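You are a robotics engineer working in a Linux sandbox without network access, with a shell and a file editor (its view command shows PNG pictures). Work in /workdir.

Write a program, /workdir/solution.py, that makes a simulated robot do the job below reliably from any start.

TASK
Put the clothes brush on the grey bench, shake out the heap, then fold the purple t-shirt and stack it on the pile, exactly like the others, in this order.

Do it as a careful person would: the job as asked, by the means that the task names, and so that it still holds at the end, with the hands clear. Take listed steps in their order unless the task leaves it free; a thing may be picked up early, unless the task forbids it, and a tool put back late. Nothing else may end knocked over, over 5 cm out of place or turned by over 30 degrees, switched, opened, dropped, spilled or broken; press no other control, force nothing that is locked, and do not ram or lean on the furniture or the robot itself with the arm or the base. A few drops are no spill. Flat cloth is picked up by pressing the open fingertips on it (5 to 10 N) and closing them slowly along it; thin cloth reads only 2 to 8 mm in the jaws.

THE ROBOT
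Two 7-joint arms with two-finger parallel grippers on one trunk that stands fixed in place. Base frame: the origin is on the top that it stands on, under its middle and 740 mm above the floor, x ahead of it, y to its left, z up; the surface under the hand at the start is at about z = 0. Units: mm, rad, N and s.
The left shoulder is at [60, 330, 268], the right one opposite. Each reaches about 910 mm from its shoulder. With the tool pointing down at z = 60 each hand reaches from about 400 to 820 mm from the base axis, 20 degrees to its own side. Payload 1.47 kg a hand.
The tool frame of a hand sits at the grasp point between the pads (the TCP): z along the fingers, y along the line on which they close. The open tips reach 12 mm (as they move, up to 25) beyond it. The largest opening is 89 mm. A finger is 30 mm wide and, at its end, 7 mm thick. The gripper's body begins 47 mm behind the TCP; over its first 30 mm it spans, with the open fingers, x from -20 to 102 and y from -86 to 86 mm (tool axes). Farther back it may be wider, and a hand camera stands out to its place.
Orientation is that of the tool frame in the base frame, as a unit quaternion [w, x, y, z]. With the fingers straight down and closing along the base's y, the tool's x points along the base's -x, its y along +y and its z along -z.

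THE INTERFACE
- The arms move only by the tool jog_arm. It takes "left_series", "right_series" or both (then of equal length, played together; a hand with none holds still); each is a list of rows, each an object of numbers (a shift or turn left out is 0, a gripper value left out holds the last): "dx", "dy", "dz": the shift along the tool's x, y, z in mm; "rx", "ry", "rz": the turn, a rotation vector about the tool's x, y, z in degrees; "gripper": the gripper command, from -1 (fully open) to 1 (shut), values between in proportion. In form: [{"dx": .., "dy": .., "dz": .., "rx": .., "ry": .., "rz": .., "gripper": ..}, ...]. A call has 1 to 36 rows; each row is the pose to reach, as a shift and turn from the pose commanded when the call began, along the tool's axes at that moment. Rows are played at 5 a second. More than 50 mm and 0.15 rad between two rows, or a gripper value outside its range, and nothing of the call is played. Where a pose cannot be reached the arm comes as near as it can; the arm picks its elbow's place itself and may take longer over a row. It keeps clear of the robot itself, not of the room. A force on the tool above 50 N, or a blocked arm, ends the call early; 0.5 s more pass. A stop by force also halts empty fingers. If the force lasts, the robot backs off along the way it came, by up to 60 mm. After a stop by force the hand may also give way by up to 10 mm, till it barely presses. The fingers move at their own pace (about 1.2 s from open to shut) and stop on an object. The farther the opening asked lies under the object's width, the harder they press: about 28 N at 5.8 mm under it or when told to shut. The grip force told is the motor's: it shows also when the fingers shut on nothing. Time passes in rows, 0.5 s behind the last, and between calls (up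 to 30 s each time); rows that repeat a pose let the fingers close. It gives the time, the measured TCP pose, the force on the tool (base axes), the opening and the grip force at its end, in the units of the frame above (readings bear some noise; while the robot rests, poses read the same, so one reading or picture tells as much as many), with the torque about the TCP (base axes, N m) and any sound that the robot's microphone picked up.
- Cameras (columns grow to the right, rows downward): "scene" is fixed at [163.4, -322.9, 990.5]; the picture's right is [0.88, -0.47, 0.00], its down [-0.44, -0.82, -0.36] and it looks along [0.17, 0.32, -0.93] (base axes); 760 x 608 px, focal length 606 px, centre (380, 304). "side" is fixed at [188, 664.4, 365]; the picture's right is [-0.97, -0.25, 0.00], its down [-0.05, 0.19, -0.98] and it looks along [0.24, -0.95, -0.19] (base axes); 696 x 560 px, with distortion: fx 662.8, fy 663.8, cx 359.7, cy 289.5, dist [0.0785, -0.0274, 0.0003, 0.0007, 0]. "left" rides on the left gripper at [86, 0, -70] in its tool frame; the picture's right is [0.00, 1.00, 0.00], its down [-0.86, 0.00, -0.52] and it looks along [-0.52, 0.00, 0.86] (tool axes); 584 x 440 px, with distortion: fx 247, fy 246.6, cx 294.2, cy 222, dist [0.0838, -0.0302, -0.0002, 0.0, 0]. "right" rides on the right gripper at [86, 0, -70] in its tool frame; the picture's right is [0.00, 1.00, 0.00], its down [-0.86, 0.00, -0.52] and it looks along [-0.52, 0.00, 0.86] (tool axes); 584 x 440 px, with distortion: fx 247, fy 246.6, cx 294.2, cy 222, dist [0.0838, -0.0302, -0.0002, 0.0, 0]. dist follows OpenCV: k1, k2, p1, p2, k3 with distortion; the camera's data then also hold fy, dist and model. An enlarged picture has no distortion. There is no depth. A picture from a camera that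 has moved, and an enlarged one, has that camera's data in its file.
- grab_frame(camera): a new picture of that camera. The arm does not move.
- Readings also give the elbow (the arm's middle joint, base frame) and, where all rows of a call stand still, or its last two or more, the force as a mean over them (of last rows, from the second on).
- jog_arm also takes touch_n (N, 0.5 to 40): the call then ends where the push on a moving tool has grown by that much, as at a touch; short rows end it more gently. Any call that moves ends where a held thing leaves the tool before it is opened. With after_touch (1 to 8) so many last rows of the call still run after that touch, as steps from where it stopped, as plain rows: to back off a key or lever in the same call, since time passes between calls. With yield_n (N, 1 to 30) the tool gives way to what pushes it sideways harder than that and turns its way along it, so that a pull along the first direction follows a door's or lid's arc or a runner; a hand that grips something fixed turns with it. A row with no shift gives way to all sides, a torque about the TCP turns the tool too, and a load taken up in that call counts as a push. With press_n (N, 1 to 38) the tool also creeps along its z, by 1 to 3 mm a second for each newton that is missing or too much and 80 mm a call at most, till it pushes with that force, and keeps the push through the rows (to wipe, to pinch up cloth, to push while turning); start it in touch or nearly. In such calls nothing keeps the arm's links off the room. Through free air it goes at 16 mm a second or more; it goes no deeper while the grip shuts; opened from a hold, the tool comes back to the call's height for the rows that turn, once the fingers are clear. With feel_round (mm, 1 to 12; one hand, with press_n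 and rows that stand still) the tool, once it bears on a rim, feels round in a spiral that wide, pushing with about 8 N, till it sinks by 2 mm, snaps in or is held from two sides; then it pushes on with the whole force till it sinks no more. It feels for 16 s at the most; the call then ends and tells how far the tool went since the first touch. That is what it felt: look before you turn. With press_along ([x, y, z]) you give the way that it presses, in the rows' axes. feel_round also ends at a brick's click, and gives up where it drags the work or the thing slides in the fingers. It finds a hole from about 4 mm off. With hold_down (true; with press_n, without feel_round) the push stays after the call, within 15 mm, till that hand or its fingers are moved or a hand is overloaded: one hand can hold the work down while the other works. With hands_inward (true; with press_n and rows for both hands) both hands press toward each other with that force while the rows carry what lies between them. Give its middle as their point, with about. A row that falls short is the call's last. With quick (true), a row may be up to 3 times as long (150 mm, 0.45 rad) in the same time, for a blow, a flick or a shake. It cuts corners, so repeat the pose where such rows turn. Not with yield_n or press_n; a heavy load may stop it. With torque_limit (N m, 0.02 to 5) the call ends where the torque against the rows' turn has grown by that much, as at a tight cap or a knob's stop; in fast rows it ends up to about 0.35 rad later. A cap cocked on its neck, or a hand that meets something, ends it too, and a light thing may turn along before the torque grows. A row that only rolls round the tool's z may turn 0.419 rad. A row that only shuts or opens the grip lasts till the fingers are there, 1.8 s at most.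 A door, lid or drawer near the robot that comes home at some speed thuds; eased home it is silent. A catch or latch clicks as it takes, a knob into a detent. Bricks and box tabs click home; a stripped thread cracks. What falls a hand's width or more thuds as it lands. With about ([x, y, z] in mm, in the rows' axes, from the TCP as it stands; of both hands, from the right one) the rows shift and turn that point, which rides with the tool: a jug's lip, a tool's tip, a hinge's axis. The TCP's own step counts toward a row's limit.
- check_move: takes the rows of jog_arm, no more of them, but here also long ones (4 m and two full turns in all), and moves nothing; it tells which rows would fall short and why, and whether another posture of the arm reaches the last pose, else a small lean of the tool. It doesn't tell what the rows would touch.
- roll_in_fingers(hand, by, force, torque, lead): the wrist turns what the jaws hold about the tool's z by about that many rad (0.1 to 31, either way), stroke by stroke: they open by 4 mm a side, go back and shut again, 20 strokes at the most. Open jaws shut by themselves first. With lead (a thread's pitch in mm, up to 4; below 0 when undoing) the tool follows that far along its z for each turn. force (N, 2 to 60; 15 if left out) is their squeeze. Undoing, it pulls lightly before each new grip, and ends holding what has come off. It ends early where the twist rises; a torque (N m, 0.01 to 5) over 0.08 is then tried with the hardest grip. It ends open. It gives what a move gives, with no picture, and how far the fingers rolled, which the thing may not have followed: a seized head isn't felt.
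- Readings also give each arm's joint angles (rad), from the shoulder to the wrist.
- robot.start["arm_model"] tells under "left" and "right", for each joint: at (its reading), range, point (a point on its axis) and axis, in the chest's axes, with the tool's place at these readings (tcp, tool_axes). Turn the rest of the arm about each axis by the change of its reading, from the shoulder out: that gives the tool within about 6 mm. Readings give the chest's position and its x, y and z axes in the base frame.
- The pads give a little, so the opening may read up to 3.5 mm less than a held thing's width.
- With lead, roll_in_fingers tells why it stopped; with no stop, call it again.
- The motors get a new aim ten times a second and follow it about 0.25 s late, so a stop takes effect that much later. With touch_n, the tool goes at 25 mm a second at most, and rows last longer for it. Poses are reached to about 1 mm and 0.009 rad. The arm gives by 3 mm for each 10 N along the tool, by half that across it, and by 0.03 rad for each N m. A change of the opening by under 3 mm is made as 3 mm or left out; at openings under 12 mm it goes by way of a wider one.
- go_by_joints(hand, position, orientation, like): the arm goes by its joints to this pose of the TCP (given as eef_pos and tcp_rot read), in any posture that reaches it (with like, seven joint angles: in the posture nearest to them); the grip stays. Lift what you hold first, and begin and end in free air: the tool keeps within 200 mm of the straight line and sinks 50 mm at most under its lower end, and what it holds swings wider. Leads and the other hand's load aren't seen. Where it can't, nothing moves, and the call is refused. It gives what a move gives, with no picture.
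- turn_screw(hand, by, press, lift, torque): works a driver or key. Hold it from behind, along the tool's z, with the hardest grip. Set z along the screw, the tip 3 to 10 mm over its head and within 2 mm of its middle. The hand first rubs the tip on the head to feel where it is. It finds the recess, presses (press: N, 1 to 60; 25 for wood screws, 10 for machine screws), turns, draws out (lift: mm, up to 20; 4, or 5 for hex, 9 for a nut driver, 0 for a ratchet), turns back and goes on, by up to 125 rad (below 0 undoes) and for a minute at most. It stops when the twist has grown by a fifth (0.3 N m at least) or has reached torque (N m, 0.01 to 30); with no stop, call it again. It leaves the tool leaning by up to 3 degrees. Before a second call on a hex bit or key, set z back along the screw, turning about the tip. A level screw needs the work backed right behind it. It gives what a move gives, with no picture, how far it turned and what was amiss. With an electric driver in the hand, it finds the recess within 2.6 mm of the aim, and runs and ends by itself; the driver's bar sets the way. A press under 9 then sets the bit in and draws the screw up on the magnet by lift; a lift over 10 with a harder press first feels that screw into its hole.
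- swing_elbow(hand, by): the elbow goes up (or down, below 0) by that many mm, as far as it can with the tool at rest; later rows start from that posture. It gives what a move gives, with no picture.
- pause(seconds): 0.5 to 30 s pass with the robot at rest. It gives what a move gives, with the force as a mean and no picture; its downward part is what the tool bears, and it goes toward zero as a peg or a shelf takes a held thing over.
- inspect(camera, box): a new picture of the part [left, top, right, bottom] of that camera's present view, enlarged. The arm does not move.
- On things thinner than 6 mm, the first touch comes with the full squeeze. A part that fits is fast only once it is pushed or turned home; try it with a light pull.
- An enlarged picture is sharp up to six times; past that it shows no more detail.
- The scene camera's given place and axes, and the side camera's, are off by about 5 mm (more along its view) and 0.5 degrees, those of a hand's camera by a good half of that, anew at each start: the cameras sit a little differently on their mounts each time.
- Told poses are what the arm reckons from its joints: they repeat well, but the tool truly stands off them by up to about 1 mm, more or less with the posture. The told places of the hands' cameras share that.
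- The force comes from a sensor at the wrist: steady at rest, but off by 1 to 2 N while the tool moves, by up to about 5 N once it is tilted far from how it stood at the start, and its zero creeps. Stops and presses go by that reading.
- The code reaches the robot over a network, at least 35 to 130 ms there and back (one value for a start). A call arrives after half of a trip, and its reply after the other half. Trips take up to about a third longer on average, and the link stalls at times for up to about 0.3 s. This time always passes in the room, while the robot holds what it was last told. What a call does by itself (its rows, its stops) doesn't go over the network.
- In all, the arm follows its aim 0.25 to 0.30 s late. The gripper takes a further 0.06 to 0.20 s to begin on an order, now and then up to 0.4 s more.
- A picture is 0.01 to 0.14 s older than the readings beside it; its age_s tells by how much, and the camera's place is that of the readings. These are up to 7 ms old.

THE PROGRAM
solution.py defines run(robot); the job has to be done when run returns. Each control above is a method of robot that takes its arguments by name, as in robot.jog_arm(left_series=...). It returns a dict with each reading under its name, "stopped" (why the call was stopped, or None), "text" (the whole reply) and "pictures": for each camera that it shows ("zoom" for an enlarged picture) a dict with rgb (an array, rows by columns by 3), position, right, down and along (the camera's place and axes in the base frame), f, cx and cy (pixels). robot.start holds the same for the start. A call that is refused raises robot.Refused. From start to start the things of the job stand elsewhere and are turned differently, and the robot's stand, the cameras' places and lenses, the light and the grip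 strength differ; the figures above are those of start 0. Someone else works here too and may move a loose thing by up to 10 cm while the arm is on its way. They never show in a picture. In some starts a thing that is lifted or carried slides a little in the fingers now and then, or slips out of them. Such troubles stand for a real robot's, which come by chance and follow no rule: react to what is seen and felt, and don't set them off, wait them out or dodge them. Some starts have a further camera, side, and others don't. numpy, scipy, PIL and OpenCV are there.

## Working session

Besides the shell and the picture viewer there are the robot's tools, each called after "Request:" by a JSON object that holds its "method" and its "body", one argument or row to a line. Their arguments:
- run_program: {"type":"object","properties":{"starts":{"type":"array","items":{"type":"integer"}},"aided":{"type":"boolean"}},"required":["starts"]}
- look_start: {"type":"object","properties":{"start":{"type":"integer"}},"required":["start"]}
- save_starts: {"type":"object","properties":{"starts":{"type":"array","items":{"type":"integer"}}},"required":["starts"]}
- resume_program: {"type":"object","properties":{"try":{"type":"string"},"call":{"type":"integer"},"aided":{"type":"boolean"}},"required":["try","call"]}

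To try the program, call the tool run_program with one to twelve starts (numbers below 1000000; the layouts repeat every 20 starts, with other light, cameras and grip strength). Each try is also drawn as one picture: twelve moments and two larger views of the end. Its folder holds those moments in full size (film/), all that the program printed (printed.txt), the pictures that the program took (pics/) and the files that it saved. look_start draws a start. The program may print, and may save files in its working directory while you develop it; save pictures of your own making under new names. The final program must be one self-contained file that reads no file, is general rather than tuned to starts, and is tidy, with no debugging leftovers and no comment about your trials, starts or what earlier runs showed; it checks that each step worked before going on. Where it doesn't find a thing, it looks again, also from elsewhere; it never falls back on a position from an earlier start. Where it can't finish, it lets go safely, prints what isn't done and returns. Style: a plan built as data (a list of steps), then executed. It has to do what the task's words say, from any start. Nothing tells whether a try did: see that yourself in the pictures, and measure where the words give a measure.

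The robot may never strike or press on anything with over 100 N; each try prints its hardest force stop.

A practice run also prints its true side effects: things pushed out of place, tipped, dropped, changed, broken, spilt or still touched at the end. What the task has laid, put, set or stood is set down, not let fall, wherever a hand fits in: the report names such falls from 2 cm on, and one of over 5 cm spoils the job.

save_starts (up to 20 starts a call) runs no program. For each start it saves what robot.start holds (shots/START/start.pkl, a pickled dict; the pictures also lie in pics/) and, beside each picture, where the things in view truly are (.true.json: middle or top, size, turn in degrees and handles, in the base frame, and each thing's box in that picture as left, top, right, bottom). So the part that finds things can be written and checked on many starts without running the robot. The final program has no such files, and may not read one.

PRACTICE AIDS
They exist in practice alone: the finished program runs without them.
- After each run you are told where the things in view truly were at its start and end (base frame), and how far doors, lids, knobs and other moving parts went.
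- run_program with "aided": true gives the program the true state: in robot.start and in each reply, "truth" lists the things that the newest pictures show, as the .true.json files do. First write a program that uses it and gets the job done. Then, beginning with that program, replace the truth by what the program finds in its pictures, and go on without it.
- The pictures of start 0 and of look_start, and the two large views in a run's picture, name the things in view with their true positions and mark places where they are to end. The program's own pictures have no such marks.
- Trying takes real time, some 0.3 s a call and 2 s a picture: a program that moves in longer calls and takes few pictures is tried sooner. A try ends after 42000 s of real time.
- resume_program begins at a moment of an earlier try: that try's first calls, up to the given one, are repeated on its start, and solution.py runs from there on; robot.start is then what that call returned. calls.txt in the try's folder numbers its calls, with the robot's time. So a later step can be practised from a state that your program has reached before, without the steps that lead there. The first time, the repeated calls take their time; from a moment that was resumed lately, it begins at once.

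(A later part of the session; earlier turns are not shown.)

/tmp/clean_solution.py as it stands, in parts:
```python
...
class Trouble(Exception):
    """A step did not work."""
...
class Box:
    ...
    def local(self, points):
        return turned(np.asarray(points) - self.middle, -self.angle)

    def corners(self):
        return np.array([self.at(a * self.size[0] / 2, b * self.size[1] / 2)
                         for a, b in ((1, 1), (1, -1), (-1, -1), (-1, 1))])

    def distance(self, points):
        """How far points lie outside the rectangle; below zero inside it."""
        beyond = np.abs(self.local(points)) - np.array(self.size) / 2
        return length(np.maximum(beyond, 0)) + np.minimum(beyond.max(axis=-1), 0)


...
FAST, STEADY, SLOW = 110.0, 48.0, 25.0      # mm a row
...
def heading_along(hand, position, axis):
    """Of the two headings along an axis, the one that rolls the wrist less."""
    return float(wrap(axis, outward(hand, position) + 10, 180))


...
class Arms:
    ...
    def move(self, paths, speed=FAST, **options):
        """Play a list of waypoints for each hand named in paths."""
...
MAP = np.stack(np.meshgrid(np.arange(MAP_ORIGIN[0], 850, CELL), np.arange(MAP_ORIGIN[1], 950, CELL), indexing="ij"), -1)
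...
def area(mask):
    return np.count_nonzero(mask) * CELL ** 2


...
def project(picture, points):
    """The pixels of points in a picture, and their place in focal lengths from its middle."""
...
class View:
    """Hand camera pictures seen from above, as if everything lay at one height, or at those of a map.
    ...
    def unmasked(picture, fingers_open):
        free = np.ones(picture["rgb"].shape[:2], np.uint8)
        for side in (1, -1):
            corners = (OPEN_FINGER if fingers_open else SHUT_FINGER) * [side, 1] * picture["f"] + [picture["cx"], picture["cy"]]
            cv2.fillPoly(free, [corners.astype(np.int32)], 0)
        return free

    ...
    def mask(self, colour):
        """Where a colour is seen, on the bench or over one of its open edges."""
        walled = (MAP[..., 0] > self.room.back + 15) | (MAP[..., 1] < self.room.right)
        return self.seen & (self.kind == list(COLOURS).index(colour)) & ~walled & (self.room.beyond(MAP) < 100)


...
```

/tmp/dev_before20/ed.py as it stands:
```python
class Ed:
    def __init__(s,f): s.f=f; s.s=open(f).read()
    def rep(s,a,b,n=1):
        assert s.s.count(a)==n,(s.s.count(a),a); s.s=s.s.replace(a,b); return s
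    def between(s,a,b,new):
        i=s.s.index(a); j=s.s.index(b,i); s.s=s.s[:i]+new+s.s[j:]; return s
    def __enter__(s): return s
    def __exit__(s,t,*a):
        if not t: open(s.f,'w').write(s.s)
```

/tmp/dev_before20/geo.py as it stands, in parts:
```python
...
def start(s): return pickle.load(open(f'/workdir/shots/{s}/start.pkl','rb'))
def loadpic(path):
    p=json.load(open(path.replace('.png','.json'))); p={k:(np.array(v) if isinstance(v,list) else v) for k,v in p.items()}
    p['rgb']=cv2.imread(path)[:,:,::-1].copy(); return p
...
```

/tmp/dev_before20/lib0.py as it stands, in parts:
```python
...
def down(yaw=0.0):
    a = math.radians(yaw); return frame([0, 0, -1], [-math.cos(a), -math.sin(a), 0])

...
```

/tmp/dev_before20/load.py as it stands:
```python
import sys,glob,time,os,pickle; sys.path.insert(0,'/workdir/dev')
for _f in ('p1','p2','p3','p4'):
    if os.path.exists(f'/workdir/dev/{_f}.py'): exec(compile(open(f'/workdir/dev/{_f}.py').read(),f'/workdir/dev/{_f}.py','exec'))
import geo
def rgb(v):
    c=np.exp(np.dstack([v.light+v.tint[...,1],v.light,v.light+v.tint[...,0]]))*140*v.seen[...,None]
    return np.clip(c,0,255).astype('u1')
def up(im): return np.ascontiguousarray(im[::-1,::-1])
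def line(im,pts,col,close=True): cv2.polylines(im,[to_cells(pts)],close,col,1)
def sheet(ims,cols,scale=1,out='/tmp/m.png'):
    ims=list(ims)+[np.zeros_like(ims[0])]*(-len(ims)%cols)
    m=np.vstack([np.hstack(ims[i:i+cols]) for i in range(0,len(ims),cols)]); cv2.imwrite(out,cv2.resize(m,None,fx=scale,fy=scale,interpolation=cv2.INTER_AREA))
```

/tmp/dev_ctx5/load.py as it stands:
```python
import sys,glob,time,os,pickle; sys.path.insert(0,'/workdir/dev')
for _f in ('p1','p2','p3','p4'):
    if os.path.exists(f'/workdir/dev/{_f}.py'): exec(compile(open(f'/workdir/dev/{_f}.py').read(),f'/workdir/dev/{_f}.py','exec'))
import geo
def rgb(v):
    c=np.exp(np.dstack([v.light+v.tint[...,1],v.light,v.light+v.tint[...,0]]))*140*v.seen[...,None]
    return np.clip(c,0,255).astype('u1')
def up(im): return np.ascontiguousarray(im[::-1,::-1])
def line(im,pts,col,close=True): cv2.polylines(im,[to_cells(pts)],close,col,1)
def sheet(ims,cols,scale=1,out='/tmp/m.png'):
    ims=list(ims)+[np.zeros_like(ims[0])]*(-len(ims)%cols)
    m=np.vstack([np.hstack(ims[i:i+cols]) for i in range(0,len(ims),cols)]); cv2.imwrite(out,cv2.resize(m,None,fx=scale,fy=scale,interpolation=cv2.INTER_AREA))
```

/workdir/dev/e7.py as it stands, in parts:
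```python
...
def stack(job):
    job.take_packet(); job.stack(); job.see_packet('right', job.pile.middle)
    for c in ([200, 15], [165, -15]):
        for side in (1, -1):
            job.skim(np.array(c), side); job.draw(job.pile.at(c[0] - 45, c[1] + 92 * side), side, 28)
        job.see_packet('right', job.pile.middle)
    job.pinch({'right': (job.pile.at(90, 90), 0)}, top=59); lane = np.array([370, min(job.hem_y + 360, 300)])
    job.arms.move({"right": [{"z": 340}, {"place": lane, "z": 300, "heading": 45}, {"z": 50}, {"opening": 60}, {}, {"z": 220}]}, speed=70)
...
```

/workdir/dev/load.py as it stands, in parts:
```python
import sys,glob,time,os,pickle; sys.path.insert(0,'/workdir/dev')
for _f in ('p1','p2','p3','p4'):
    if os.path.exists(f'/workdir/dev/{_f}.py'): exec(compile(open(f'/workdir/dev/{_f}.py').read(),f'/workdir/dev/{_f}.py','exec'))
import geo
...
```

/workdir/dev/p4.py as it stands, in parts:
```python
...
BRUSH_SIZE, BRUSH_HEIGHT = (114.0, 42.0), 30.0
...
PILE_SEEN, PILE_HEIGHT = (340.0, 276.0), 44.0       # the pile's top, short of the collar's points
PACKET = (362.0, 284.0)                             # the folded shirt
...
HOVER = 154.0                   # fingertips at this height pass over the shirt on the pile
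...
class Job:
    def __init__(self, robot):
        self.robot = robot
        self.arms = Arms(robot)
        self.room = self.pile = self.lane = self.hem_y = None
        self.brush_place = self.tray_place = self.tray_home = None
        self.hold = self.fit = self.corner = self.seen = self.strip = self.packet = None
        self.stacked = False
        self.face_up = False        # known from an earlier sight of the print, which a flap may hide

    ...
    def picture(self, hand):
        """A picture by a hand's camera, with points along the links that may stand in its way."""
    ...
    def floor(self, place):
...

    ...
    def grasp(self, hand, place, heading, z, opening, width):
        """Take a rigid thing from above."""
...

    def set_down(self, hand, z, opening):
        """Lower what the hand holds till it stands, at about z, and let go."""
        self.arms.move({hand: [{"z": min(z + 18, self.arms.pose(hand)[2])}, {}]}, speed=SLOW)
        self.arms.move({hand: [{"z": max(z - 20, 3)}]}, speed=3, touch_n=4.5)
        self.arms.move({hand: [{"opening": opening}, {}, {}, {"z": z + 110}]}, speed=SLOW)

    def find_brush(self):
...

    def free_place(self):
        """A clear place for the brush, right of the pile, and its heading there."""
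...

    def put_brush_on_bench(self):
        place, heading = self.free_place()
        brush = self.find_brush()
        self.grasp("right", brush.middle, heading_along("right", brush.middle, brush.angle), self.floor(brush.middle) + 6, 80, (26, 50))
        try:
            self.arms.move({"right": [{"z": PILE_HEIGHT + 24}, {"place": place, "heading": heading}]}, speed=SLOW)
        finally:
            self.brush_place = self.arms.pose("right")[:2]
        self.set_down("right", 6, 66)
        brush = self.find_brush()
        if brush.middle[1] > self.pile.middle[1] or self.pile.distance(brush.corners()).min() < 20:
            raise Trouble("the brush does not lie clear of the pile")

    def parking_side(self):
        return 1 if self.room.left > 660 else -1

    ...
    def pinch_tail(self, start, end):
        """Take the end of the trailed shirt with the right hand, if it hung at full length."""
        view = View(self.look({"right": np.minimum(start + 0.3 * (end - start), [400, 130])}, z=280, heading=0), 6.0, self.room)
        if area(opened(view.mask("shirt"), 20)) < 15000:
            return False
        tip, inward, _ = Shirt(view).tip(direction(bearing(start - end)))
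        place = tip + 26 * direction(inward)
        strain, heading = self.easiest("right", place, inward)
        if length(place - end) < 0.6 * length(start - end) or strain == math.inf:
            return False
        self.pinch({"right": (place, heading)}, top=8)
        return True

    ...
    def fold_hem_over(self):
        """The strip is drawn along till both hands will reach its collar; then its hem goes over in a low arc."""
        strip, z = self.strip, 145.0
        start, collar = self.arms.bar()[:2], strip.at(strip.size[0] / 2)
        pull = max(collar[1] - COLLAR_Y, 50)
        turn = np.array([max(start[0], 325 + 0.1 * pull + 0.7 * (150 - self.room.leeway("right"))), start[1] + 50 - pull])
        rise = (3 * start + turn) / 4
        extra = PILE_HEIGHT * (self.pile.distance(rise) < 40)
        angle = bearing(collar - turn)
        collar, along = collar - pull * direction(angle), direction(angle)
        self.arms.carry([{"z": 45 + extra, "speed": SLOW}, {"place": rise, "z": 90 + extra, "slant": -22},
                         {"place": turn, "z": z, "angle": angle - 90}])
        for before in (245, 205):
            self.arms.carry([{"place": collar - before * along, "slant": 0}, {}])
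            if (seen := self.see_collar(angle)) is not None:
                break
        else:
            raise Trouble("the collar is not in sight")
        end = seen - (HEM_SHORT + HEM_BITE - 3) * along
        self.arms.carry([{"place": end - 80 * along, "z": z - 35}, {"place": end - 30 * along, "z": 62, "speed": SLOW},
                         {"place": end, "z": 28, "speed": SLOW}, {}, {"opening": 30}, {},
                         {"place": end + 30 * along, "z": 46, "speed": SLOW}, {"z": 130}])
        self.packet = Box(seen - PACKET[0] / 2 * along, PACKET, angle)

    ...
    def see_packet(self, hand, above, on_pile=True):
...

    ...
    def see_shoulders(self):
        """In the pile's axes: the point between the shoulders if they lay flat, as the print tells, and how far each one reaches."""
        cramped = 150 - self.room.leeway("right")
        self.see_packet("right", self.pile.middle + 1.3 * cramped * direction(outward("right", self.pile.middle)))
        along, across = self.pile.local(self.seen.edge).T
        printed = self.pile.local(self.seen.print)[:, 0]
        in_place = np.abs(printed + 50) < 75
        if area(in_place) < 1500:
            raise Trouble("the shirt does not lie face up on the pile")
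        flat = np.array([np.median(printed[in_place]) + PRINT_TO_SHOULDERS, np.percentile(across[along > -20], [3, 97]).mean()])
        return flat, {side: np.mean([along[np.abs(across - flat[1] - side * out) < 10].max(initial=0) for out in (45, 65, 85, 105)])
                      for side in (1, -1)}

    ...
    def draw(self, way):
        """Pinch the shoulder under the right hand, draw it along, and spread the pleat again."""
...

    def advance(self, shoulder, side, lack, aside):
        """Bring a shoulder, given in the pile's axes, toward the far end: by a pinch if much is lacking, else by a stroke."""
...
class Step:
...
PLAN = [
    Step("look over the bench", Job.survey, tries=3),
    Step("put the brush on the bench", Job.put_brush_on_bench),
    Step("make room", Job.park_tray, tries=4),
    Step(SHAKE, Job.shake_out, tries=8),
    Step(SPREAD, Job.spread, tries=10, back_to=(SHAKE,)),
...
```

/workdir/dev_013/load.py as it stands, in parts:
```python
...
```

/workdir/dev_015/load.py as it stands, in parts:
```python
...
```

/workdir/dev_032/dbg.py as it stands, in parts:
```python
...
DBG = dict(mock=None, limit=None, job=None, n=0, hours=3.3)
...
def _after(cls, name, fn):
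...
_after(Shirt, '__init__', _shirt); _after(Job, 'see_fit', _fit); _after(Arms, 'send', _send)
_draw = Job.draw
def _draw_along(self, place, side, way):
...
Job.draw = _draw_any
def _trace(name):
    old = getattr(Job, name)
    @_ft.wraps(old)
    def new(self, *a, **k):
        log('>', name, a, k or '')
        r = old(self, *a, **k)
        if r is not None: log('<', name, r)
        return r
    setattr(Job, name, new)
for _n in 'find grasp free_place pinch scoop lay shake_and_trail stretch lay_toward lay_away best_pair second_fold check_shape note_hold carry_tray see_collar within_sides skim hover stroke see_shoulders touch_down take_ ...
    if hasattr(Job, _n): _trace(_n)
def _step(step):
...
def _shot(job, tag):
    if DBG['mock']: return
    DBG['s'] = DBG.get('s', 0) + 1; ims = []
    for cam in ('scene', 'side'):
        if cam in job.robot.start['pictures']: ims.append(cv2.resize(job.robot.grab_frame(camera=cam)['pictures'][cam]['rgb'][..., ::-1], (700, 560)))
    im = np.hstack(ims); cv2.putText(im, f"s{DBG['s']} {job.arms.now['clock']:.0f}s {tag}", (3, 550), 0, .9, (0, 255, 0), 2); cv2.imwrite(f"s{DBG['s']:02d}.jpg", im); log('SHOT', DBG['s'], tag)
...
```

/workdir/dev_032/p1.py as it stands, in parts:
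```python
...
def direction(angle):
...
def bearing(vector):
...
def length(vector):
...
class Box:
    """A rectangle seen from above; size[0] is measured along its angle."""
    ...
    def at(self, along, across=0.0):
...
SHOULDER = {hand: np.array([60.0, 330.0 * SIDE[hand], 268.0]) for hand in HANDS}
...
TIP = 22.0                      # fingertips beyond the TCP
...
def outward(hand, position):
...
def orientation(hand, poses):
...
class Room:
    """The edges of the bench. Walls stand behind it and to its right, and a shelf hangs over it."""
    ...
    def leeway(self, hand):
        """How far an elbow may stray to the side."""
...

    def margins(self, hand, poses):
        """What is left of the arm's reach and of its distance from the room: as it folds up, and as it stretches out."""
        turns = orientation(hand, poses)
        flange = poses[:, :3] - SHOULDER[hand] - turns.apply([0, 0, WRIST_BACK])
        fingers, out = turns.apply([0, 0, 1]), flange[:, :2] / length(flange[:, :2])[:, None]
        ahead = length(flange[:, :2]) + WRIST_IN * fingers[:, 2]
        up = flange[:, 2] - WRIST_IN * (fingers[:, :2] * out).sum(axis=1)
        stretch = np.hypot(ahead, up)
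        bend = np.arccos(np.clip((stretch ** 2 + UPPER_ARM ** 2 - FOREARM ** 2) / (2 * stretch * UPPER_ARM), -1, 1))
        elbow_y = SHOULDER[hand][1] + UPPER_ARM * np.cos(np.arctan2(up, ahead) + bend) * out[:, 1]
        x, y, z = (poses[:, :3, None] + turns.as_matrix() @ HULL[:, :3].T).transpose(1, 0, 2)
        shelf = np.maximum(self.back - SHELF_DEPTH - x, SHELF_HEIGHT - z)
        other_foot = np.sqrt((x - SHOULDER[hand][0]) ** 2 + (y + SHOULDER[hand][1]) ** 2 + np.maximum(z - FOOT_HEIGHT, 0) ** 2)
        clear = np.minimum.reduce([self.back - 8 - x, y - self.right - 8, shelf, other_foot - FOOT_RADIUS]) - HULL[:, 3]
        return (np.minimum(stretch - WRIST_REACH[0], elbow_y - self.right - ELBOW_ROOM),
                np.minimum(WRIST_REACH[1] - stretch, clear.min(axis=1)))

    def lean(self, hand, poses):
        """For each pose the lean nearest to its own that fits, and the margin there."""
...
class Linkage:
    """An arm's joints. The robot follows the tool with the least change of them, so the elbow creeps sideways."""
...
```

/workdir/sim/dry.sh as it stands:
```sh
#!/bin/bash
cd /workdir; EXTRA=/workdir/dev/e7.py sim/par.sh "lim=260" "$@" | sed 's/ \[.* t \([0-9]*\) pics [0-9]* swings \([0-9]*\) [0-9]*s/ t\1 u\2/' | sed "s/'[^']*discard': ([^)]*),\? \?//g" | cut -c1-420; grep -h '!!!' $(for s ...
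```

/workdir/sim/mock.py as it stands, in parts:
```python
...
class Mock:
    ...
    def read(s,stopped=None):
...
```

```bash
cd /workdir/dev; cat > /tmp/f2.py <<'EOF'
from ed import Ed
with Ed('p4.py') as e:
    e.rep("if length(place - end) < 0.6 * length(start - end) or strain == math.inf:", 'if length(place - end) < 0.6 * length(start - end) or strain == math.inf or length(place - SHOULDER["left"][:2]) < 184:')
    e.rep('(150 - self.room.leeway("right"))', 'self.room.cramped()', 2)
    e.rep('''        cramped = 150 - self.room.leeway("right")
''', '')
    e.rep('1.3 * cramped *', '1.3 * self.room.cramped() *')
with Ed('p1.py') as e:
    e.rep('''    def margins(self, hand, poses):''', '''    def cramped(self):
        """How much of its leeway the wall takes from the right elbow; that hand then has to work farther out."""
        return self.leeway("left") - self.leeway("right")

    def margins(self, hand, poses):''')
with Ed('dbg.py') as e:
    e.between('_draw = Job.draw', 'def _trace', '')
    e.rep("skim hover stroke", "skim hover stroke draw advance")
with Ed('e7.py') as e:
    e.rep("job.draw(job.pile.at(c[0] - 45, c[1] + 92 * side), side, 28)", "job.advance(np.array([c[0] - 15, c[1] + 90 * side]), side, 10 + 15 * (c[1] > 0), 5)")
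    e.rep("        job.see_packet('right', job.pile.middle)", "        job.see_packet('right', job.pile.middle + 1.3 * job.room.cramped() * direction(outward('right', job.pile.middle)))")
EOF
PYTHONPATH=. python3 /tmp/f2.py
cat > /tmp/cov.py <<'EOF'
from load import *
L={0:(345,-253,363,-523,-2),1:(345,-253,409,-484,-4),2:(345,-203,412,-468,17),3:(295,-153,354,-423,5),4:(295,147,376,-88,11),5:(295,147,390,-108,21),6:(295,-153,368,-406,15),7:(245,-203,345,-465,-8),8:(345,-3,420,-256,10),9:(295,147,328,-90,-2),10:(295,-203,378,-433,-13),11:(295,147,320,-99,4),12:(295,-303,335,-578,6),13:(345,-103,384,-348,19),14:(295,-253,393,-494,16),15:(295,-103,345,-354,9),16:(295,147,321,-76,-11),17:(345,-153,397,-402,-14),18:(295,-203,380,-445,-2),19:(345,-303,351,-557,-12)}
for k,(cx,cy,x,y,a) in L.items():
    room=Room(cx-390,cx+390,cy-690,cy+690); pile=Box(np.array([x,y],float),PACKET,a); out=[]
    for extra in (0,1.3*room.cramped()):
        place=pile.middle+extra*direction(outward('right',pile.middle)); hand='right'
        facing=outward(hand,place); off=place-84*direction(facing)-SHOULDER[hand][:2]
        p=SHOULDER[hand][:2]+np.clip(length(off)+34,340,700)*direction(bearing(off))
        pose=np.array([*p,370,facing,22,0,0,89.]); pose[4]=room.lean(hand,pose)[0][0]
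        R=orientation(hand,pose); tcp=pose[:3]-R.apply([0,0,TIP])
        pic=dict(position=tcp+R.apply([86,0,-70]),right=R.apply([0,1,0]),down=R.apply([-.856,0,-.517]),along=R.apply([-.517,0,.856]),f=247,cx=294,cy=222,dist=(.0838,-.0302),rgb=np.zeros((440,584,3)))
        free=View.unmasked(pic,True)
        def ok(P):
            u,v=project(pic,np.column_stack([P,np.full(len(P),56)])); i=(u>=0)&(u<583)&(v>=0)&(v<439)
            return i.all() and free[v.astype(int),u.astype(int)].all()
        m=[]
        for sa,sb in ((1,1),(1,-1),(-1,1),(-1,-1)):
            m.append(next((g for g in range(-40,150,2) if not ok(np.array([pile.at(sa*(181+g),sb*t) for t in np.linspace(0,142+g,8)]+[pile.at(sa*t,sb*(142+g)) for t in np.linspace(0,181+g,8)]))),150))
        out.append((round(pose[4]),m))
    print(k,*out)
EOF
python3 /tmp/cov.py 2>&1 || PYTHONPATH=. python3 /tmp/cov.py; sed -n 1,60p ../runs/032_start137/log.txt | cut -c1-190 | grep -n "brush\|grasp\|jog" | sed -n 4,40p
```

```text
Traceback (most recent call last):
  File "/tmp/cov.py", line 1, in <module>
    from load import *
ModuleNotFoundError: No module named 'load'
10:  13.2   jog 4 {quick: True}  | r [467, -603, 339, -34, 21] gap 88.7 g0.0 F[0.4, 0.0, 0.0] e[23, -335, 563] q[-0.3, -0.3, -0.3, -0.1, 0.1]
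12:  13.2 > find (brush, right, [414.8, -333.0], (114.0, 42.0), 30.0) {tolerance: 24}
13:  16.2   jog 5 {quick: True}  | r [402, -333, 338, 0, 23] gap 88.7 g0.2 F[0.0, 0.2, 0.3] e[-120, -332, 505] q[0.0, -0.8, -0.0, -0.0, 0.0]
15:  16.2 > grasp (right, [403.8, -300.3], -21.0, 50.0, 80, (26, 50)) 
16:  19.6   jog 8 {}  | r [402, -300, 95, -21, 0] gap 80.0 g0.1 F[-0.2, 0.2, 0.1] e[39, -321, 565] q[-0.1, -0.2, 0.1, 0.1, 0.4]
17:  22.3   jog 10 {touch_n: 6}  | r [403, -299, 50, -21, 0] gap 80.0 g0.1 F[0.1, 0.0, 0.1] e[77, -323, 565] q[-0.1, -0.1, 0.2, 0.0, 0.4]
18:  26.2   jog 10 {}  | r [402, -299, 50, -21, 0] gap 41.5 g27.2 F[-0.3, 0.1, 0.5] e[77, -323, 565] q[-0.1, -0.1, 0.2, 0.0, 0.4]
19:  30.4   jog 18 {}  | r [611, -654, 65, 45, 0] gap 41.5 g27.2 F[0.3, 0.2, -0.5] e[262, -448, 452] q[-0.5, 0.7, -0.0, 0.0, -1.3]
20:  32.2   jog 3 {}  | r [616, -658, 35, 45, 1] gap 21.5 g27.8 F[1.8, -1.9, 10.5] e[269, -451, 442] q[-0.5, 0.8, -0.0, 0.0, -1.3]
22:  33.4   jog 11 {touch_n: 4.5} stopped in row 3 (right hand): the force on the tool changed by as much as was asked; the commanded pose now lies on the row's line, as far along as the tool g
23:  36.5   jog 12 {}  | r [616, -659, 113, 46, 0] gap 65.5 g0.1 F[0.0, 0.2, -0.1] e[256, -446, 460] q[-0.5, 0.7, -0.0, 0.0, -1.3]
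24:  36.5 > find (brush, right, [611.4, -654.3], (114.0, 42.0), 30.0) {tolerance: 24}
25:  38.5   jog 6 {quick: True}  | r [568, -629, 341, -31, 22] gap 88.4 g0.1 F[0.1, 0.4, 0.2] e[118, -362, 558] q[-0.4, 0.0, -0.2, 0.0, -0.0]
28:  40.9   jog 5 {quick: True}  | r [299, -560, 310, -44, 0] gap 88.4 g0.1 F[-0.4, 0.5, -0.1] e[-37, -296, 547] q[-0.5, -0.5, -0.2, -0.1, 0.1]
30:  42.5   jog 4 {quick: True}  | l [398, 368, 341, 7, 22] gap 88.7 g0.1 F[0.0, 0.1, 0.4] e[-118, 311, 506] q[-0.1, -0.8, -0.0, -0.0, 0.0]
33:  45.6   jog 5 {quick: True}  | l [272, 589, 310, 51, 0] gap 88.7 g0.1 F[0.1, 0.0, 0.2] e[-40, 300, 547] q[-0.5, -0.5, -0.3, -0.2, 0.2]
34:  45.6 > grasp (right, [354.7, 267.9], -26.5, 16.0, 45, (0.8, 8)) 
35:  48.1   jog 9 {}  | r [354, -178, 271, -36, 0] gap 44.7 g0.0 F[0.1, 0.1, -0.1] e[-57, -294, 540] q[-0.1, -0.6, 0.5, 0.2, 0.9]
37:  54.0   jog 15 {}  | r [354, 268, 63, -26, 0] gap 44.7 g0.1 F[-0.2, 0.2, 0.0] e[204, -119, 421] q[0.9, 0.9, 0.3, -0.3, 1.7]
38:  56.7   jog 10 {touch_n: 6}  | r [355, 269, 16, -26, 0] gap 44.7 g0.1 F[-0.3, 0.1, 0.1] e[209, -111, 403] q[0.9, 0.9, 0.3, -0.3, 1.7]
39:  60.8   jog 7 {}  | r [354, 268, 16, -27, 0] gap 2.9 g25.0 F[1.0, -0.4, 1.8] e[210, -111, 403] q[0.9, 0.9, 0.3, -0.3, 1.7]
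40:  68.7   jog 36 {}  | r [270, -665, 155, -69, 0] gap 2.9 g25.7 F[0.0, 0.2, -2.6] e[23, -351, 563] q[-0.3, -0.2, -0.7, -0.2, 0.3]
41:  71.1   jog 5 {}  | r [134, -653, 145, -76, 0] gap 2.9 g25.2 F[0.0, 0.1, -2.4] e[-51, -296, 542] q[-0.6, -0.5, -0.7, -0.4, 0.3]
42:  74.3   jog 6 {}  | r [-29, -621, 127, -86, 0] gap 2.9 g25.0 F[0.2, 0.1, -2.8] e[1, -227, 541] q[-1.3, -0.6, -0.6, -0.4, -0.1]
43:  76.6   jog 3 {}  | r [-86, -590, 120, -90, 0] gap 2.9 g25.4 F[-0.3, 0.0, -2.5] e[36, -217, 542] q[-1.6, -0.5, -0.5, -0.3, -0.2]
45:  80.4   jog 5 {}  | r [-86, -590, 34, -90, 0] gap 2.9 g25.8 F[0.0, 0.0, -2.6] e[61, -317, 565] q[-2.0, -0.2, -0.1, -0.0, -0.5]
46:  82.7   jog 11 {touch_n: 4.5} stopped in row 8 (right hand): the force on the tool changed by as much as was asked; the commanded pose now lies on the row's line, as far along as the tool g
47:  85.8   jog 11 {}  | r [-85, -590, 126, -90, 0] gap 44.7 g0.1 F[-0.3, 0.1, 0.3] e[93, -241, 550] q[-2.0, -0.5, -0.1, -0.1, -0.4]
48:  87.6   jog 2 {quick: True}  | l [269, 591, 309, 51, 0] gap 88.7 g0.0 F[0.1, -0.1, -0.3] e[-41, 299, 546] q[-0.5, -0.5, -0.3, -0.2, 0.2]
50:  90.1   jog 5 {quick: True}  | r [16, -666, 339, -98, 22] gap 88.7 g0.1 F[0.0, 0.4, -0.1] e[126, -160, 504] q[-1.9, -0.8, 0.1, 0.1, -0.1]
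53:  92.1   jog 4 {quick: True}  | l [320, 543, 318, 38, 5] gap 88.7 g0.0 F[0.0, -0.1, -0.1] e[-57, 298, 540] q[-0.4, -0.6, -0.2, -0.1, 0.1] | r [192, -631, 339, -73, 5] gap 88.7 g0.1 F[0.4, 0.
55:  96.6   jog 4 {quick: True}  | l [355, 509, 323, 29, 10] gap 88.7 g0.1 F[-0.1, -0.1, 0.2] e[-65, 301, 537] q[-0.3, -0.6, -0.2, -0.1, 0.1] | r [380, -408, 339, -56, 9] gap 88.7 g0.1 F[-0.2, 
57: 100.3   jog 3 {quick: True}  | l [391, 476, 327, 20, 13] gap 88.7 g0.0 F[-0.1, -0.1, 0.2] e[-64, 309, 538] q[-0.2, -0.6, -0.1, -0.1, 0.0] | r [366, -208, 340, -38, 13] gap 88.7 g0.0 F[-0.1,
59: 103.2   jog 4 {quick: True}  | l [470, 400, 340, 0, 22] gap 88.7 g0.0 F[-0.1, -0.2, 0.1] e[-47, 327, 546] q[-0.1, -0.5, -0.1, -0.1, -0.1] | r [460, 39, 337, 0, 22] gap 88.7 g0.1 F[-0.2, 0.4
60: 105.2   jog 4 {quick: True}  | l [358, 493, 340, 0, 22] gap 88.7 g0.1 F[0.0, -0.5, 0.1] e[-123, 305, 501] q[-0.2, -0.8, -0.2, -0.2, -0.3] | r [329, -30, 340, 0, 22] gap 88.7 g0.0 F[-0.2, 0.Traceback (most recent call last):
  File "/tmp/cov.py", line 1, in <module>
    from load import *
  File "/workdir/dev/load.py", line 3, in <module>
    if os.path.exists(f'/workdir/dev/{_f}.py'): exec(compile(open(f'/workdir/dev/{_f}.py').read(),f'/workdir/dev/{_f}.py','exec'))
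                                                ~~~~^^^^^^^^^^^^^^^^^^^^^^^^^^^^^^^^^^^^^^^^^^^^^^^^^^^^^^^^^^^^^^^^^^^^^^^^^^^^^^
  File "/workdir/dev/p1.py", line 11, in <module>
    import cv2
ModuleNotFoundError: No module named 'cv2'
```

View /workdir/runs/032_start137/pics/026_right.png

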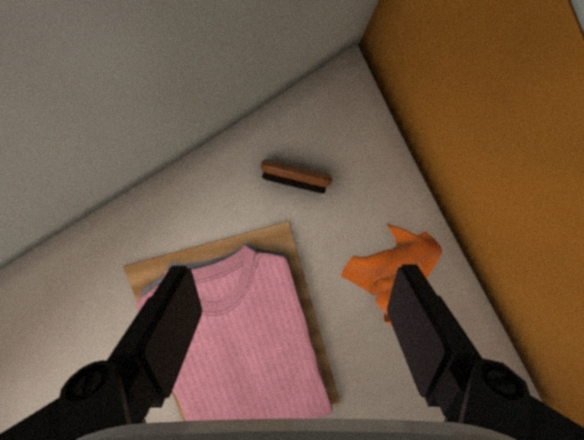

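```bash
cd /workdir/dev; cat > /tmp/f3.py <<'EOF'
from ed import Ed
with Ed('p4.py') as e:
    e.rep("self.brush_place = self.tray_place = self.tray_home = None", "self.brush_place = self.brush_goal = self.tray_place = self.tray_home = None")
    e.rep('''    def set_down(self, hand, z, opening):
        """Lower what the hand holds till it stands, at about z, and let go."""
        self.arms.move({hand: [{"z": min(z + 18, self.arms.pose(hand)[2])}, {}]}, speed=SLOW)''', '''    def set_down(self, hand, z, opening, margin=18):
        """Lower what the hand holds till it stands, at about z, and let go."""
        self.arms.move({hand: [{"z": min(z + margin, self.arms.pose(hand)[2])}, {}]}, speed=SLOW)''')
    e.between('    def put_brush_on_bench', '    def parking_side', '''    def bristle_side(self, brush):
        """The side, 1 or -1, on which the black bristles of a tipped brush show; 0 if it stands on them."""
        view = View([self.picture("right")], self.floor(brush.middle) + BRUSH_HEIGHT, self.room)
        black = view.seen & (view.light < -1.5) & (brush.distance(MAP) < 25) & ~view.mask("brush")
        return np.sign(brush.local(MAP[black])[:, 1].mean()) if area(black) > 700 else 0

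    def right_brush(self, brush, bristles):
        """Over the pile, turn the bristles toward the shoulder; leaning the hand then brings them down."""
        heading, out = heading_along("right", brush.middle, brush.angle), outward("right", self.pile.middle)
        self.grasp("right", brush.middle, heading, self.floor(brush.middle) + 22, 70, (16, 38))
        self.brush_place = self.pile.middle + max(410 - length(self.pile.middle - SHOULDER["right"][:2]), 0) * direction(out)
        heading += out + 180 - brush.angle - 90 * bristles
        self.arms.move({"right": [{"z": PILE_HEIGHT + 60}, {"place": self.brush_place, "heading": heading},
                                  {"z": PILE_HEIGHT + 70, "lean": 60}]}, speed=SLOW)
        self.arms.move({"right": [{"z": PILE_HEIGHT + 42, "lean": 60}]}, speed=3, touch_n=4.5)
        self.arms.move({"right": [{"lean": 60, **change} for change in ({"opening": 44}, {}, {}, {"z": HOVER})]}, speed=SLOW)

    def put_brush_on_bench(self):
        place, heading = self.brush_goal = self.brush_goal or self.free_place()
        brush = self.find_brush()
        if bristles := self.bristle_side(brush):
            self.right_brush(brush, bristles)
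            brush = self.find_brush()
        self.grasp("right", brush.middle, heading_along("right", brush.middle, brush.angle), self.floor(brush.middle) + 6, 80, (26, 50))
        try:
            self.arms.move({"right": [{"z": PILE_HEIGHT + 24}, {"place": place, "heading": heading}]}, speed=SLOW)
        finally:
            self.brush_place = self.arms.pose("right")[:2]
        self.set_down("right", 6, 66, margin=45)
        brush = self.find_brush()
        if self.bristle_side(brush):
            raise Trouble("the brush lies on its side")
        if brush.middle[1] > self.pile.middle[1] or self.pile.distance(brush.corners()).min() < 20:
            raise Trouble("the brush does not lie clear of the pile")

''')
EOF
PYTHONPATH=. python3 /tmp/f3.py; PYTHONPATH=.:$PYTHONPATH python3 /tmp/cov.py; ls ../runs/032_start137/pics | head -30 | tr '\n' ' '; head -40 ../runs/032_start137/calls.txt | cut -c1-100; ls -d ../runs/*/pics | wc -l
```

```text
0 (22, [66, 46, 64, 0]) (22, [66, 46, 64, 0])
1 (22, [106, 40, 56, -2]) (22, [106, 40, 56, -2])
2 (22, [66, 32, 66, 22]) (22, [66, 32, 66, 22])
3 (22, [34, 92, 34, -32]) (22, [34, 92, 34, -32])
4 (10, [-40, 6, 90, 114]) (26, [124, 12, -40, 28])
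5 (12, [-22, 6, 56, 76]) (26, [150, 20, -28, 20])
6 (22, [42, 78, 42, -36]) (22, [42, 78, 42, -36])
7 (26, [26, 126, 26, -30]) (26, [26, 126, 26, -30])
8 (22, [94, 102, 8, 16]) (22, [94, 102, 8, 16])
9 (6, [-40, 56, 104, 114]) (20, [78, 26, -26, 38])
10 (22, [138, 112, 24, -4]) (22, [138, 112, 24, -4])
11 (6, [-32, 50, 98, 114]) (16, [54, 44, -8, 66])
12 (22, [62, 38, 34, 18]) (22, [62, 38, 34, 18])
13 (22, [44, 80, 44, -30]) (22, [44, 80, 44, -30])
14 (22, [72, 36, 52, 20]) (22, [72, 36, 52, 20])
15 (22, [26, 128, 26, -24]) (22, [26, 128, 26, -24])
16 (4, [-40, 86, 46, 118]) (20, [84, 0, -8, 12])
17 (22, [114, 126, 4, 14]) (22, [114, 126, 4, 14])
18 (22, [146, 76, 42, -24]) (22, [146, 76, 42, -24])
19 (22, [120, 42, 56, -6]) (22, [120, 42, 56, -6])
000_left.json 000_left.png 000_right.json 000_right.png 000_scene.json 000_scene.png 000_side.json 000_side.png 004_left.json 004_left.png 005_right.json 005_right.png 008_right.json 008_right.png 011_right.json 011_right.png 013_right.json 013_right.png 026_right.json 026_right.png 029_left.json 029_left.png 055_right.json 055_right.png 065_left.json 065_left.png 066_right.json 066_right.png 070_left.json 070_left.png 1 3.5 s go_by_joints
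2 7.0 s go_by_joints
3 7.1 s grab_frame
4 7.2 s grab_frame
5 9.9 s jog_arm
6 11.4 s jog_arm
7 11.5 s grab_frame
8 13.2 s jog_arm
9 13.4 s grab_frame
10 16.2 s jog_arm
11 16.3 s grab_frame
12 19.6 s jog_arm
13 22.3 s jog_arm
14 26.2 s jog_arm
15 30.4 s jog_arm
16 32.2 s jog_arm
17 33.4 s jog_arm
18 36.5 s jog_arm
19 38.5 s jog_arm
20 38.6 s grab_frame
21 40.9 s jog_arm
22 42.5 s jog_arm
23 42.6 s grab_frame
24 45.6 s jog_arm
25 48.1 s jog_arm
26 49.6 s go_by_joints
27 54.0 s jog_arm
28 56.7 s jog_arm
29 60.8 s jog_arm
30 68.7 s jog_arm
31 71.1 s jog_arm
32 72.5 s swing_elbow
33 74.3 s jog_arm
34 75.4 s swing_elbow
35 76.6 s jog_arm
36 78.8 s go_by_joints
37 80.4 s jog_arm
38 82.7 s jog_arm
39 85.8 s jog_arm
40 87.6 s jog_arm
52
```

```bash
cd /workdir/dev; export PYTHONPATH=.:$PYTHONPATH; sed -i 's/for extra in (0,1.3\*room.cramped()):/for extra in np.array([.8,1,1.15])*room.cramped():/; s/^    room=Room/    if cy!=147: continue\n    room=Room/' /tmp/cov.py; python3 /tmp/cov.py
cat > /tmp/br.py <<'EOF'
from load import *
import ast,types
for d in sorted(glob.glob('/workdir/runs/03[12]_start*')+glob.glob('/workdir/runs/026_start*')):
    log=open(d+'/log.txt').read().split('===== make room')[0]
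    finds=re.findall(r'> find \((\w+).*?\n\s*(\S+) < find Box(\(.*?\))\n',log,flags=re.S)
    calls=[float(l.split()[1]) for l in open(d+'/calls.txt') if 'grab_frame' in l]
    pics=[p for p in sorted(glob.glob(d+'/pics/*.png')) if '/000_' not in p]
    pile=None; out=[]
    for what,t,box in finds:
        m,s,a=ast.literal_eval(box); box=Box(np.array(m),s,a)
        if what=='pile': pile=Box(box.middle,PACKET,a); continue
        k=int(np.argmin(np.abs(np.array(calls)-float(t)-.1)))
        pic=geo.loadpic(pics[k]); room=Room(-100,800,-1050,900)
        view=View([pic],PILE_HEIGHT*(pile.distance(box.middle)<0)+30,room)
        near=view.seen&(box.distance(MAP)<25)
        out.append(tuple(int(area(near&(view.light<th)&~view.mask('brush'))) for th in (-1.5,-1.9)))
    print(d[-12:],out,flush=True)
EOF
time python3 /tmp/br.py
```

```text
4 (22, [70, 40, -32, 40]) (24, [94, 34, -36, 34]) (26, [116, 20, -40, 30])
5 (22, [92, 146, -18, 38]) (26, [134, 38, -26, 26]) (26, [142, 22, -28, 22])
9 (12, [8, 94, 40, 64]) (14, [28, 60, 22, 58]) (18, [58, 34, -4, 46])
11 (10, [-2, 102, 60, 100]) (12, [18, 76, 34, 76]) (14, [36, 70, 10, 70])
16 (12, [14, 82, 68, 46]) (14, [36, 56, 26, 26]) (16, [54, 30, 8, 22])
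/026_start81 []
/026_start82 []
/026_start83 []
/026_start84 []
/026_start85 []
/026_start87 []
/026_start89 []
/026_start92 []
/026_start93 []
/026_start95 []
/026_start96 []
/026_start97 []
031_start100 [(0, 0), (0, 0), (0, 0)]
031_start104 [(0, 0), (0, 0)]
031_start106 [(0, 0), (0, 0)]
031_start107 [(0, 0), (0, 0)]
031_start108 [(0, 0), (0, 0), (0, 0)]
031_start109 [(0, 0), (0, 0)]
031_start110 [(0, 0), (0, 0)]
031_start111 [(0, 0), (0, 0)]
031_start112 [(0, 0), (0, 0), (0, 0)]
031_start114 [(0, 0), (0, 0)]
031_start118 [(0, 0), (0, 0)]
031_start119 [(0, 0), (0, 0)]
032_start121 [(0, 0), (0, 0)]
032_start122 [(0, 0), (0, 0)]
032_start123 [(0, 0), (0, 0)]
032_start124 [(0, 0), (0, 0)]
032_start125 [(0, 0), (0, 0)]
032_start131 [(0, 0), (0, 0)]
032_start132 [(0, 0), (0, 0)]
032_start133 [(0, 0), (0, 0)]
032_start134 [(0, 0), (0, 0)]
032_start135 [(0, 0), (0, 0), (0, 0)]
032_start136 [(0, 0), (0, 0)]
032_start137 [(0, 0), (318, 106)]
real	0m13.591s
user	0m13.533s
sys	0m0.492s
```

```bash
cd /workdir/dev; export PYTHONPATH=.:$PYTHONPATH; sed -i 's/1.3 \* self.room.cramped() \*/self.room.cramped() */' p4.py; sed -i 's/1.3 \* job.room.cramped/job.room.cramped/' e7.py; sed -i "s/&~view.mask('brush'))) for th in (-1.5,-1.9)/)) for th in (-1.3,-1.5,-1.7,-1.9)/; s/+glob.glob('\/workdir\/runs\/026_start\*')//" /tmp/br.py; python3 /tmp/br.py
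```

```text
031_start100 [(0, 0, 0, 0), (0, 0, 0, 0), (0, 0, 0, 0)]
031_start104 [(0, 0, 0, 0), (0, 0, 0, 0)]
031_start106 [(0, 0, 0, 0), (0, 0, 0, 0)]
031_start107 [(0, 0, 0, 0), (0, 0, 0, 0)]
031_start108 [(0, 0, 0, 0), (0, 0, 0, 0), (0, 0, 0, 0)]
031_start109 [(0, 0, 0, 0), (0, 0, 0, 0)]
031_start110 [(0, 0, 0, 0), (0, 0, 0, 0)]
031_start111 [(0, 0, 0, 0), (0, 0, 0, 0)]
031_start112 [(0, 0, 0, 0), (0, 0, 0, 0), (0, 0, 0, 0)]
031_start114 [(0, 0, 0, 0), (0, 0, 0, 0)]
031_start118 [(0, 0, 0, 0), (0, 0, 0, 0)]
031_start119 [(0, 0, 0, 0), (0, 0, 0, 0)]
032_start121 [(0, 0, 0, 0), (0, 0, 0, 0)]
032_start122 [(0, 0, 0, 0), (0, 0, 0, 0)]
032_start123 [(0, 0, 0, 0), (0, 0, 0, 0)]
032_start124 [(0, 0, 0, 0), (0, 0, 0, 0)]
032_start125 [(0, 0, 0, 0), (0, 0, 0, 0)]
032_start131 [(0, 0, 0, 0), (0, 0, 0, 0)]
032_start132 [(0, 0, 0, 0), (0, 0, 0, 0)]
032_start133 [(0, 0, 0, 0), (0, 0, 0, 0)]
032_start134 [(0, 0, 0, 0), (0, 0, 0, 0)]
032_start135 [(0, 0, 0, 0), (0, 0, 0, 0), (0, 0, 0, 0)]
032_start136 [(0, 0, 0, 0), (0, 0, 0, 0)]
032_start137 [(0, 0, 0, 0), (931, 831, 675, 493)]
```

```bash
cd /workdir/dev; cat > /tmp/f4.py <<'EOF'
from ed import Ed
with Ed('p4.py') as e:
    e.rep('(view.light < -1.5) & (brush.distance(MAP) < 25) & ~view.mask("brush")', '(view.light < -1.4) & (brush.distance(MAP) < 25)')
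    e.rep('area(black) > 700', 'area(black) > 300')
EOF
PYTHONPATH=. python3 /tmp/f4.py; cat res.sh; cat ../sim/par.sh; cat /tmp/e13.py
```

```text
#!/bin/bash
bash /workdir/dev/mk.sh p1.py p2.py p3.py p4.py dbg.py _res.py rh.py x.py && python3 /workdir/dev/stub.py | tail -1
#!/bin/bash
# par.sh "opts" starts...
cd /workdir; o=$1; shift; echo "$@" | tr ' ' '\n' | xargs -P2 -I{} sh -c "python3 sim/mock.py {} $o > /tmp/mk_{}.out 2>&1"; for s in "$@"; do cat /tmp/mk_$s.out; done

import types
def t1(job):
    job.pinch_edge(); job.arms.move({'left': [dict(place=[275, 700], z=580)]}); job.arms.move({'right': [dict(place=[275, 100], z=580, opening=0), {}, {}, {}]})
    job.let_go()
    job.note_hold(np.array([250., 300]), 500, 1)
    best = Fit.best
    def fake(shirt, hold):
        f = best(shirt, hold); f.held[0, 1] = 20; return f
    Fit.best = fake
    try: job.see_fit()
    except Trouble as t: log('!!!!! ok', repr(t), job.corner)
    job.pinch({job.work_with('left'): job.corner}); job.let_go()
    box = Box(job.pile.at(2), (360, 290), job.pile.angle + 1)
    job.seen = types.SimpleNamespace(folded=lambda a: box, edge=along_outline(box.corners())[0], print=np.tile(job.pile.at(-50), (500, 1)))
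    job.check_pile()
    job.see_packet = lambda *a, **k: None
    box = Box(job.pile.at(-20), (340, 290), job.pile.angle + 1); job.seen.edge = along_outline(box.corners())[0]
    job.rest('left'); DBG['pic'] = job.picture('right')
    try: job.smooth()
    except Trouble as t: log('!!!!! ok', repr(t))
_s = Step('t1', t1, tries=1); _step(_s); PLAN[3:16] = [_s]
```

```bash
cd /workdir; time sim/dry.sh 9 12 15 4
```

```text
9 t479 u49 {'ARM-bulge R@second': (-9, 206)}
12 t479 u44 {}
15 t498 u36 {}
4 t460 u44 {'ARM-bulge R@second': (-9, 205), 'ARM-bulge R@hem': (-2, 296)}
real	0m55.969s
user	1m44.934s
sys	0m2.316s
```

```bash
cd /workdir/dev; python3 - <<'EOF'
import pickle,glob
st=pickle.load(open('/workdir/shots/17/start.pkl','rb'))
open('e14.py','w').write(f'''
_model={st["arm_model"]!r}
_init=Linkage.__init__
Linkage.__init__=lambda self,hand,start:_init(self,hand,dict(arm_model=_model))
def t1(job): job.brush_place=np.array([611.,-654])
_s=Step('t1',t1); _step(_s); PLAN[1:1]=[_s]; DBG['until']='make room'
_after(Job,'right_brush',lambda self,r,*a:_shot(self,'righted'))
''')
EOF
bash mk.sh p1.py p2.py p3.py p4.py dbg.py e14.py; sed -i "s/if cam in job.robot.start\['pictures'\]/if cam == 'scene'/" ../solution.py
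```

```text
(no output)
```

Request:
{"method": "resume_program", "body": {
  "try": "032_start137",
  "call": 19
}}

```text
start 137: the program ran to its end; ended at 200 s after 99 calls; force stops 0; side effects: clothes brush tipped; picture: runs/035_start137/film.png
truly, at the start (base frame, mm): clothes brush middle [401.0, -300.0, 59.0], turned -21.0 degrees; grey bench top [345.0, -153.0, 0.0], turned -90.0 degrees; purple t-shirt middle [353.0, 35.0, 44.0], its own corners (two of the hem, then the upper outer ends) [[447.0, 42.0, 3.0], [343.0, 16.0, 2.0], [434.0, 159.0, 12.0], [422.0, -25.0, 1.0]], the middle of its top edge [244.0, 66.0, 4.0], 12% lying open; laundry tray middle [409.0, 368.0, 25.0], turned 153.0 degrees; folded pink t-shirt middle [397.0, -402.0, 34.0], turned -104.0 degrees; folded grey t-shirt middle [412.0, -396.0, 14.0], turned -107.0 degrees; shirt board middle [404.0, -399.0, 3.0], turned -105.0 degrees
truly, at the end (base frame, mm): clothes brush middle [506.0, -427.0, 59.0], turned 78.0 degrees; grey bench top [345.0, -153.0, 0.0], turned -90.0 degrees; purple t-shirt middle [353.0, 35.0, 44.0], its own corners (two of the hem, then the upper outer ends) [[447.0, 42.0, 3.0], [343.0, 16.0, 2.0], [434.0, 159.0, 12.0], [422.0, -25.0, 1.0]], the middle of its top edge [244.0, 66.0, 4.0], 12% lying open; folded pink t-shirt middle [397.0, -402.0, 34.0], turned -104.0 degrees; orange cloth middle [361.0, -733.0, 15.0], its own corners [[300.0, -661.0, 5.0], [261.0, -743.0, 10.0], [459.0, -774.0, 1.0], [398.0, -641.0, 1.0]], 25% lying open; folded grey t-shirt middle [412.0, -396.0, 14.0], turned -107.0 degrees; shirt board middle [404.0, -399.0, 3.0], turned -105.0 degrees; laundry tray middle [409.0, 368.0, 25.0],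 turned 153.0 degrees
done: look over the bench
done: t1
could not put the brush on the bench: the brush is not in sight
could not put the brush on the bench: the fingers did not close on the thing
could not put the brush on the bench: the brush is not in sight
could not put the brush on the bench: the brush is not in sight
could not put the brush on the bench: the brush is not in sight
could not put the brush on the bench: the brush is not in sight
not done: put the brush on the bench, make room, shake out the heap, spread the shirt, fold the first side, fold the second side, tidy the folded sides, take the hem, fold the hem over, check the folded shirt, take the folded shirt, stack it on the pile, unroll the collar, smooth the shoulders, check the pile, put the tray back, clear the hands
```

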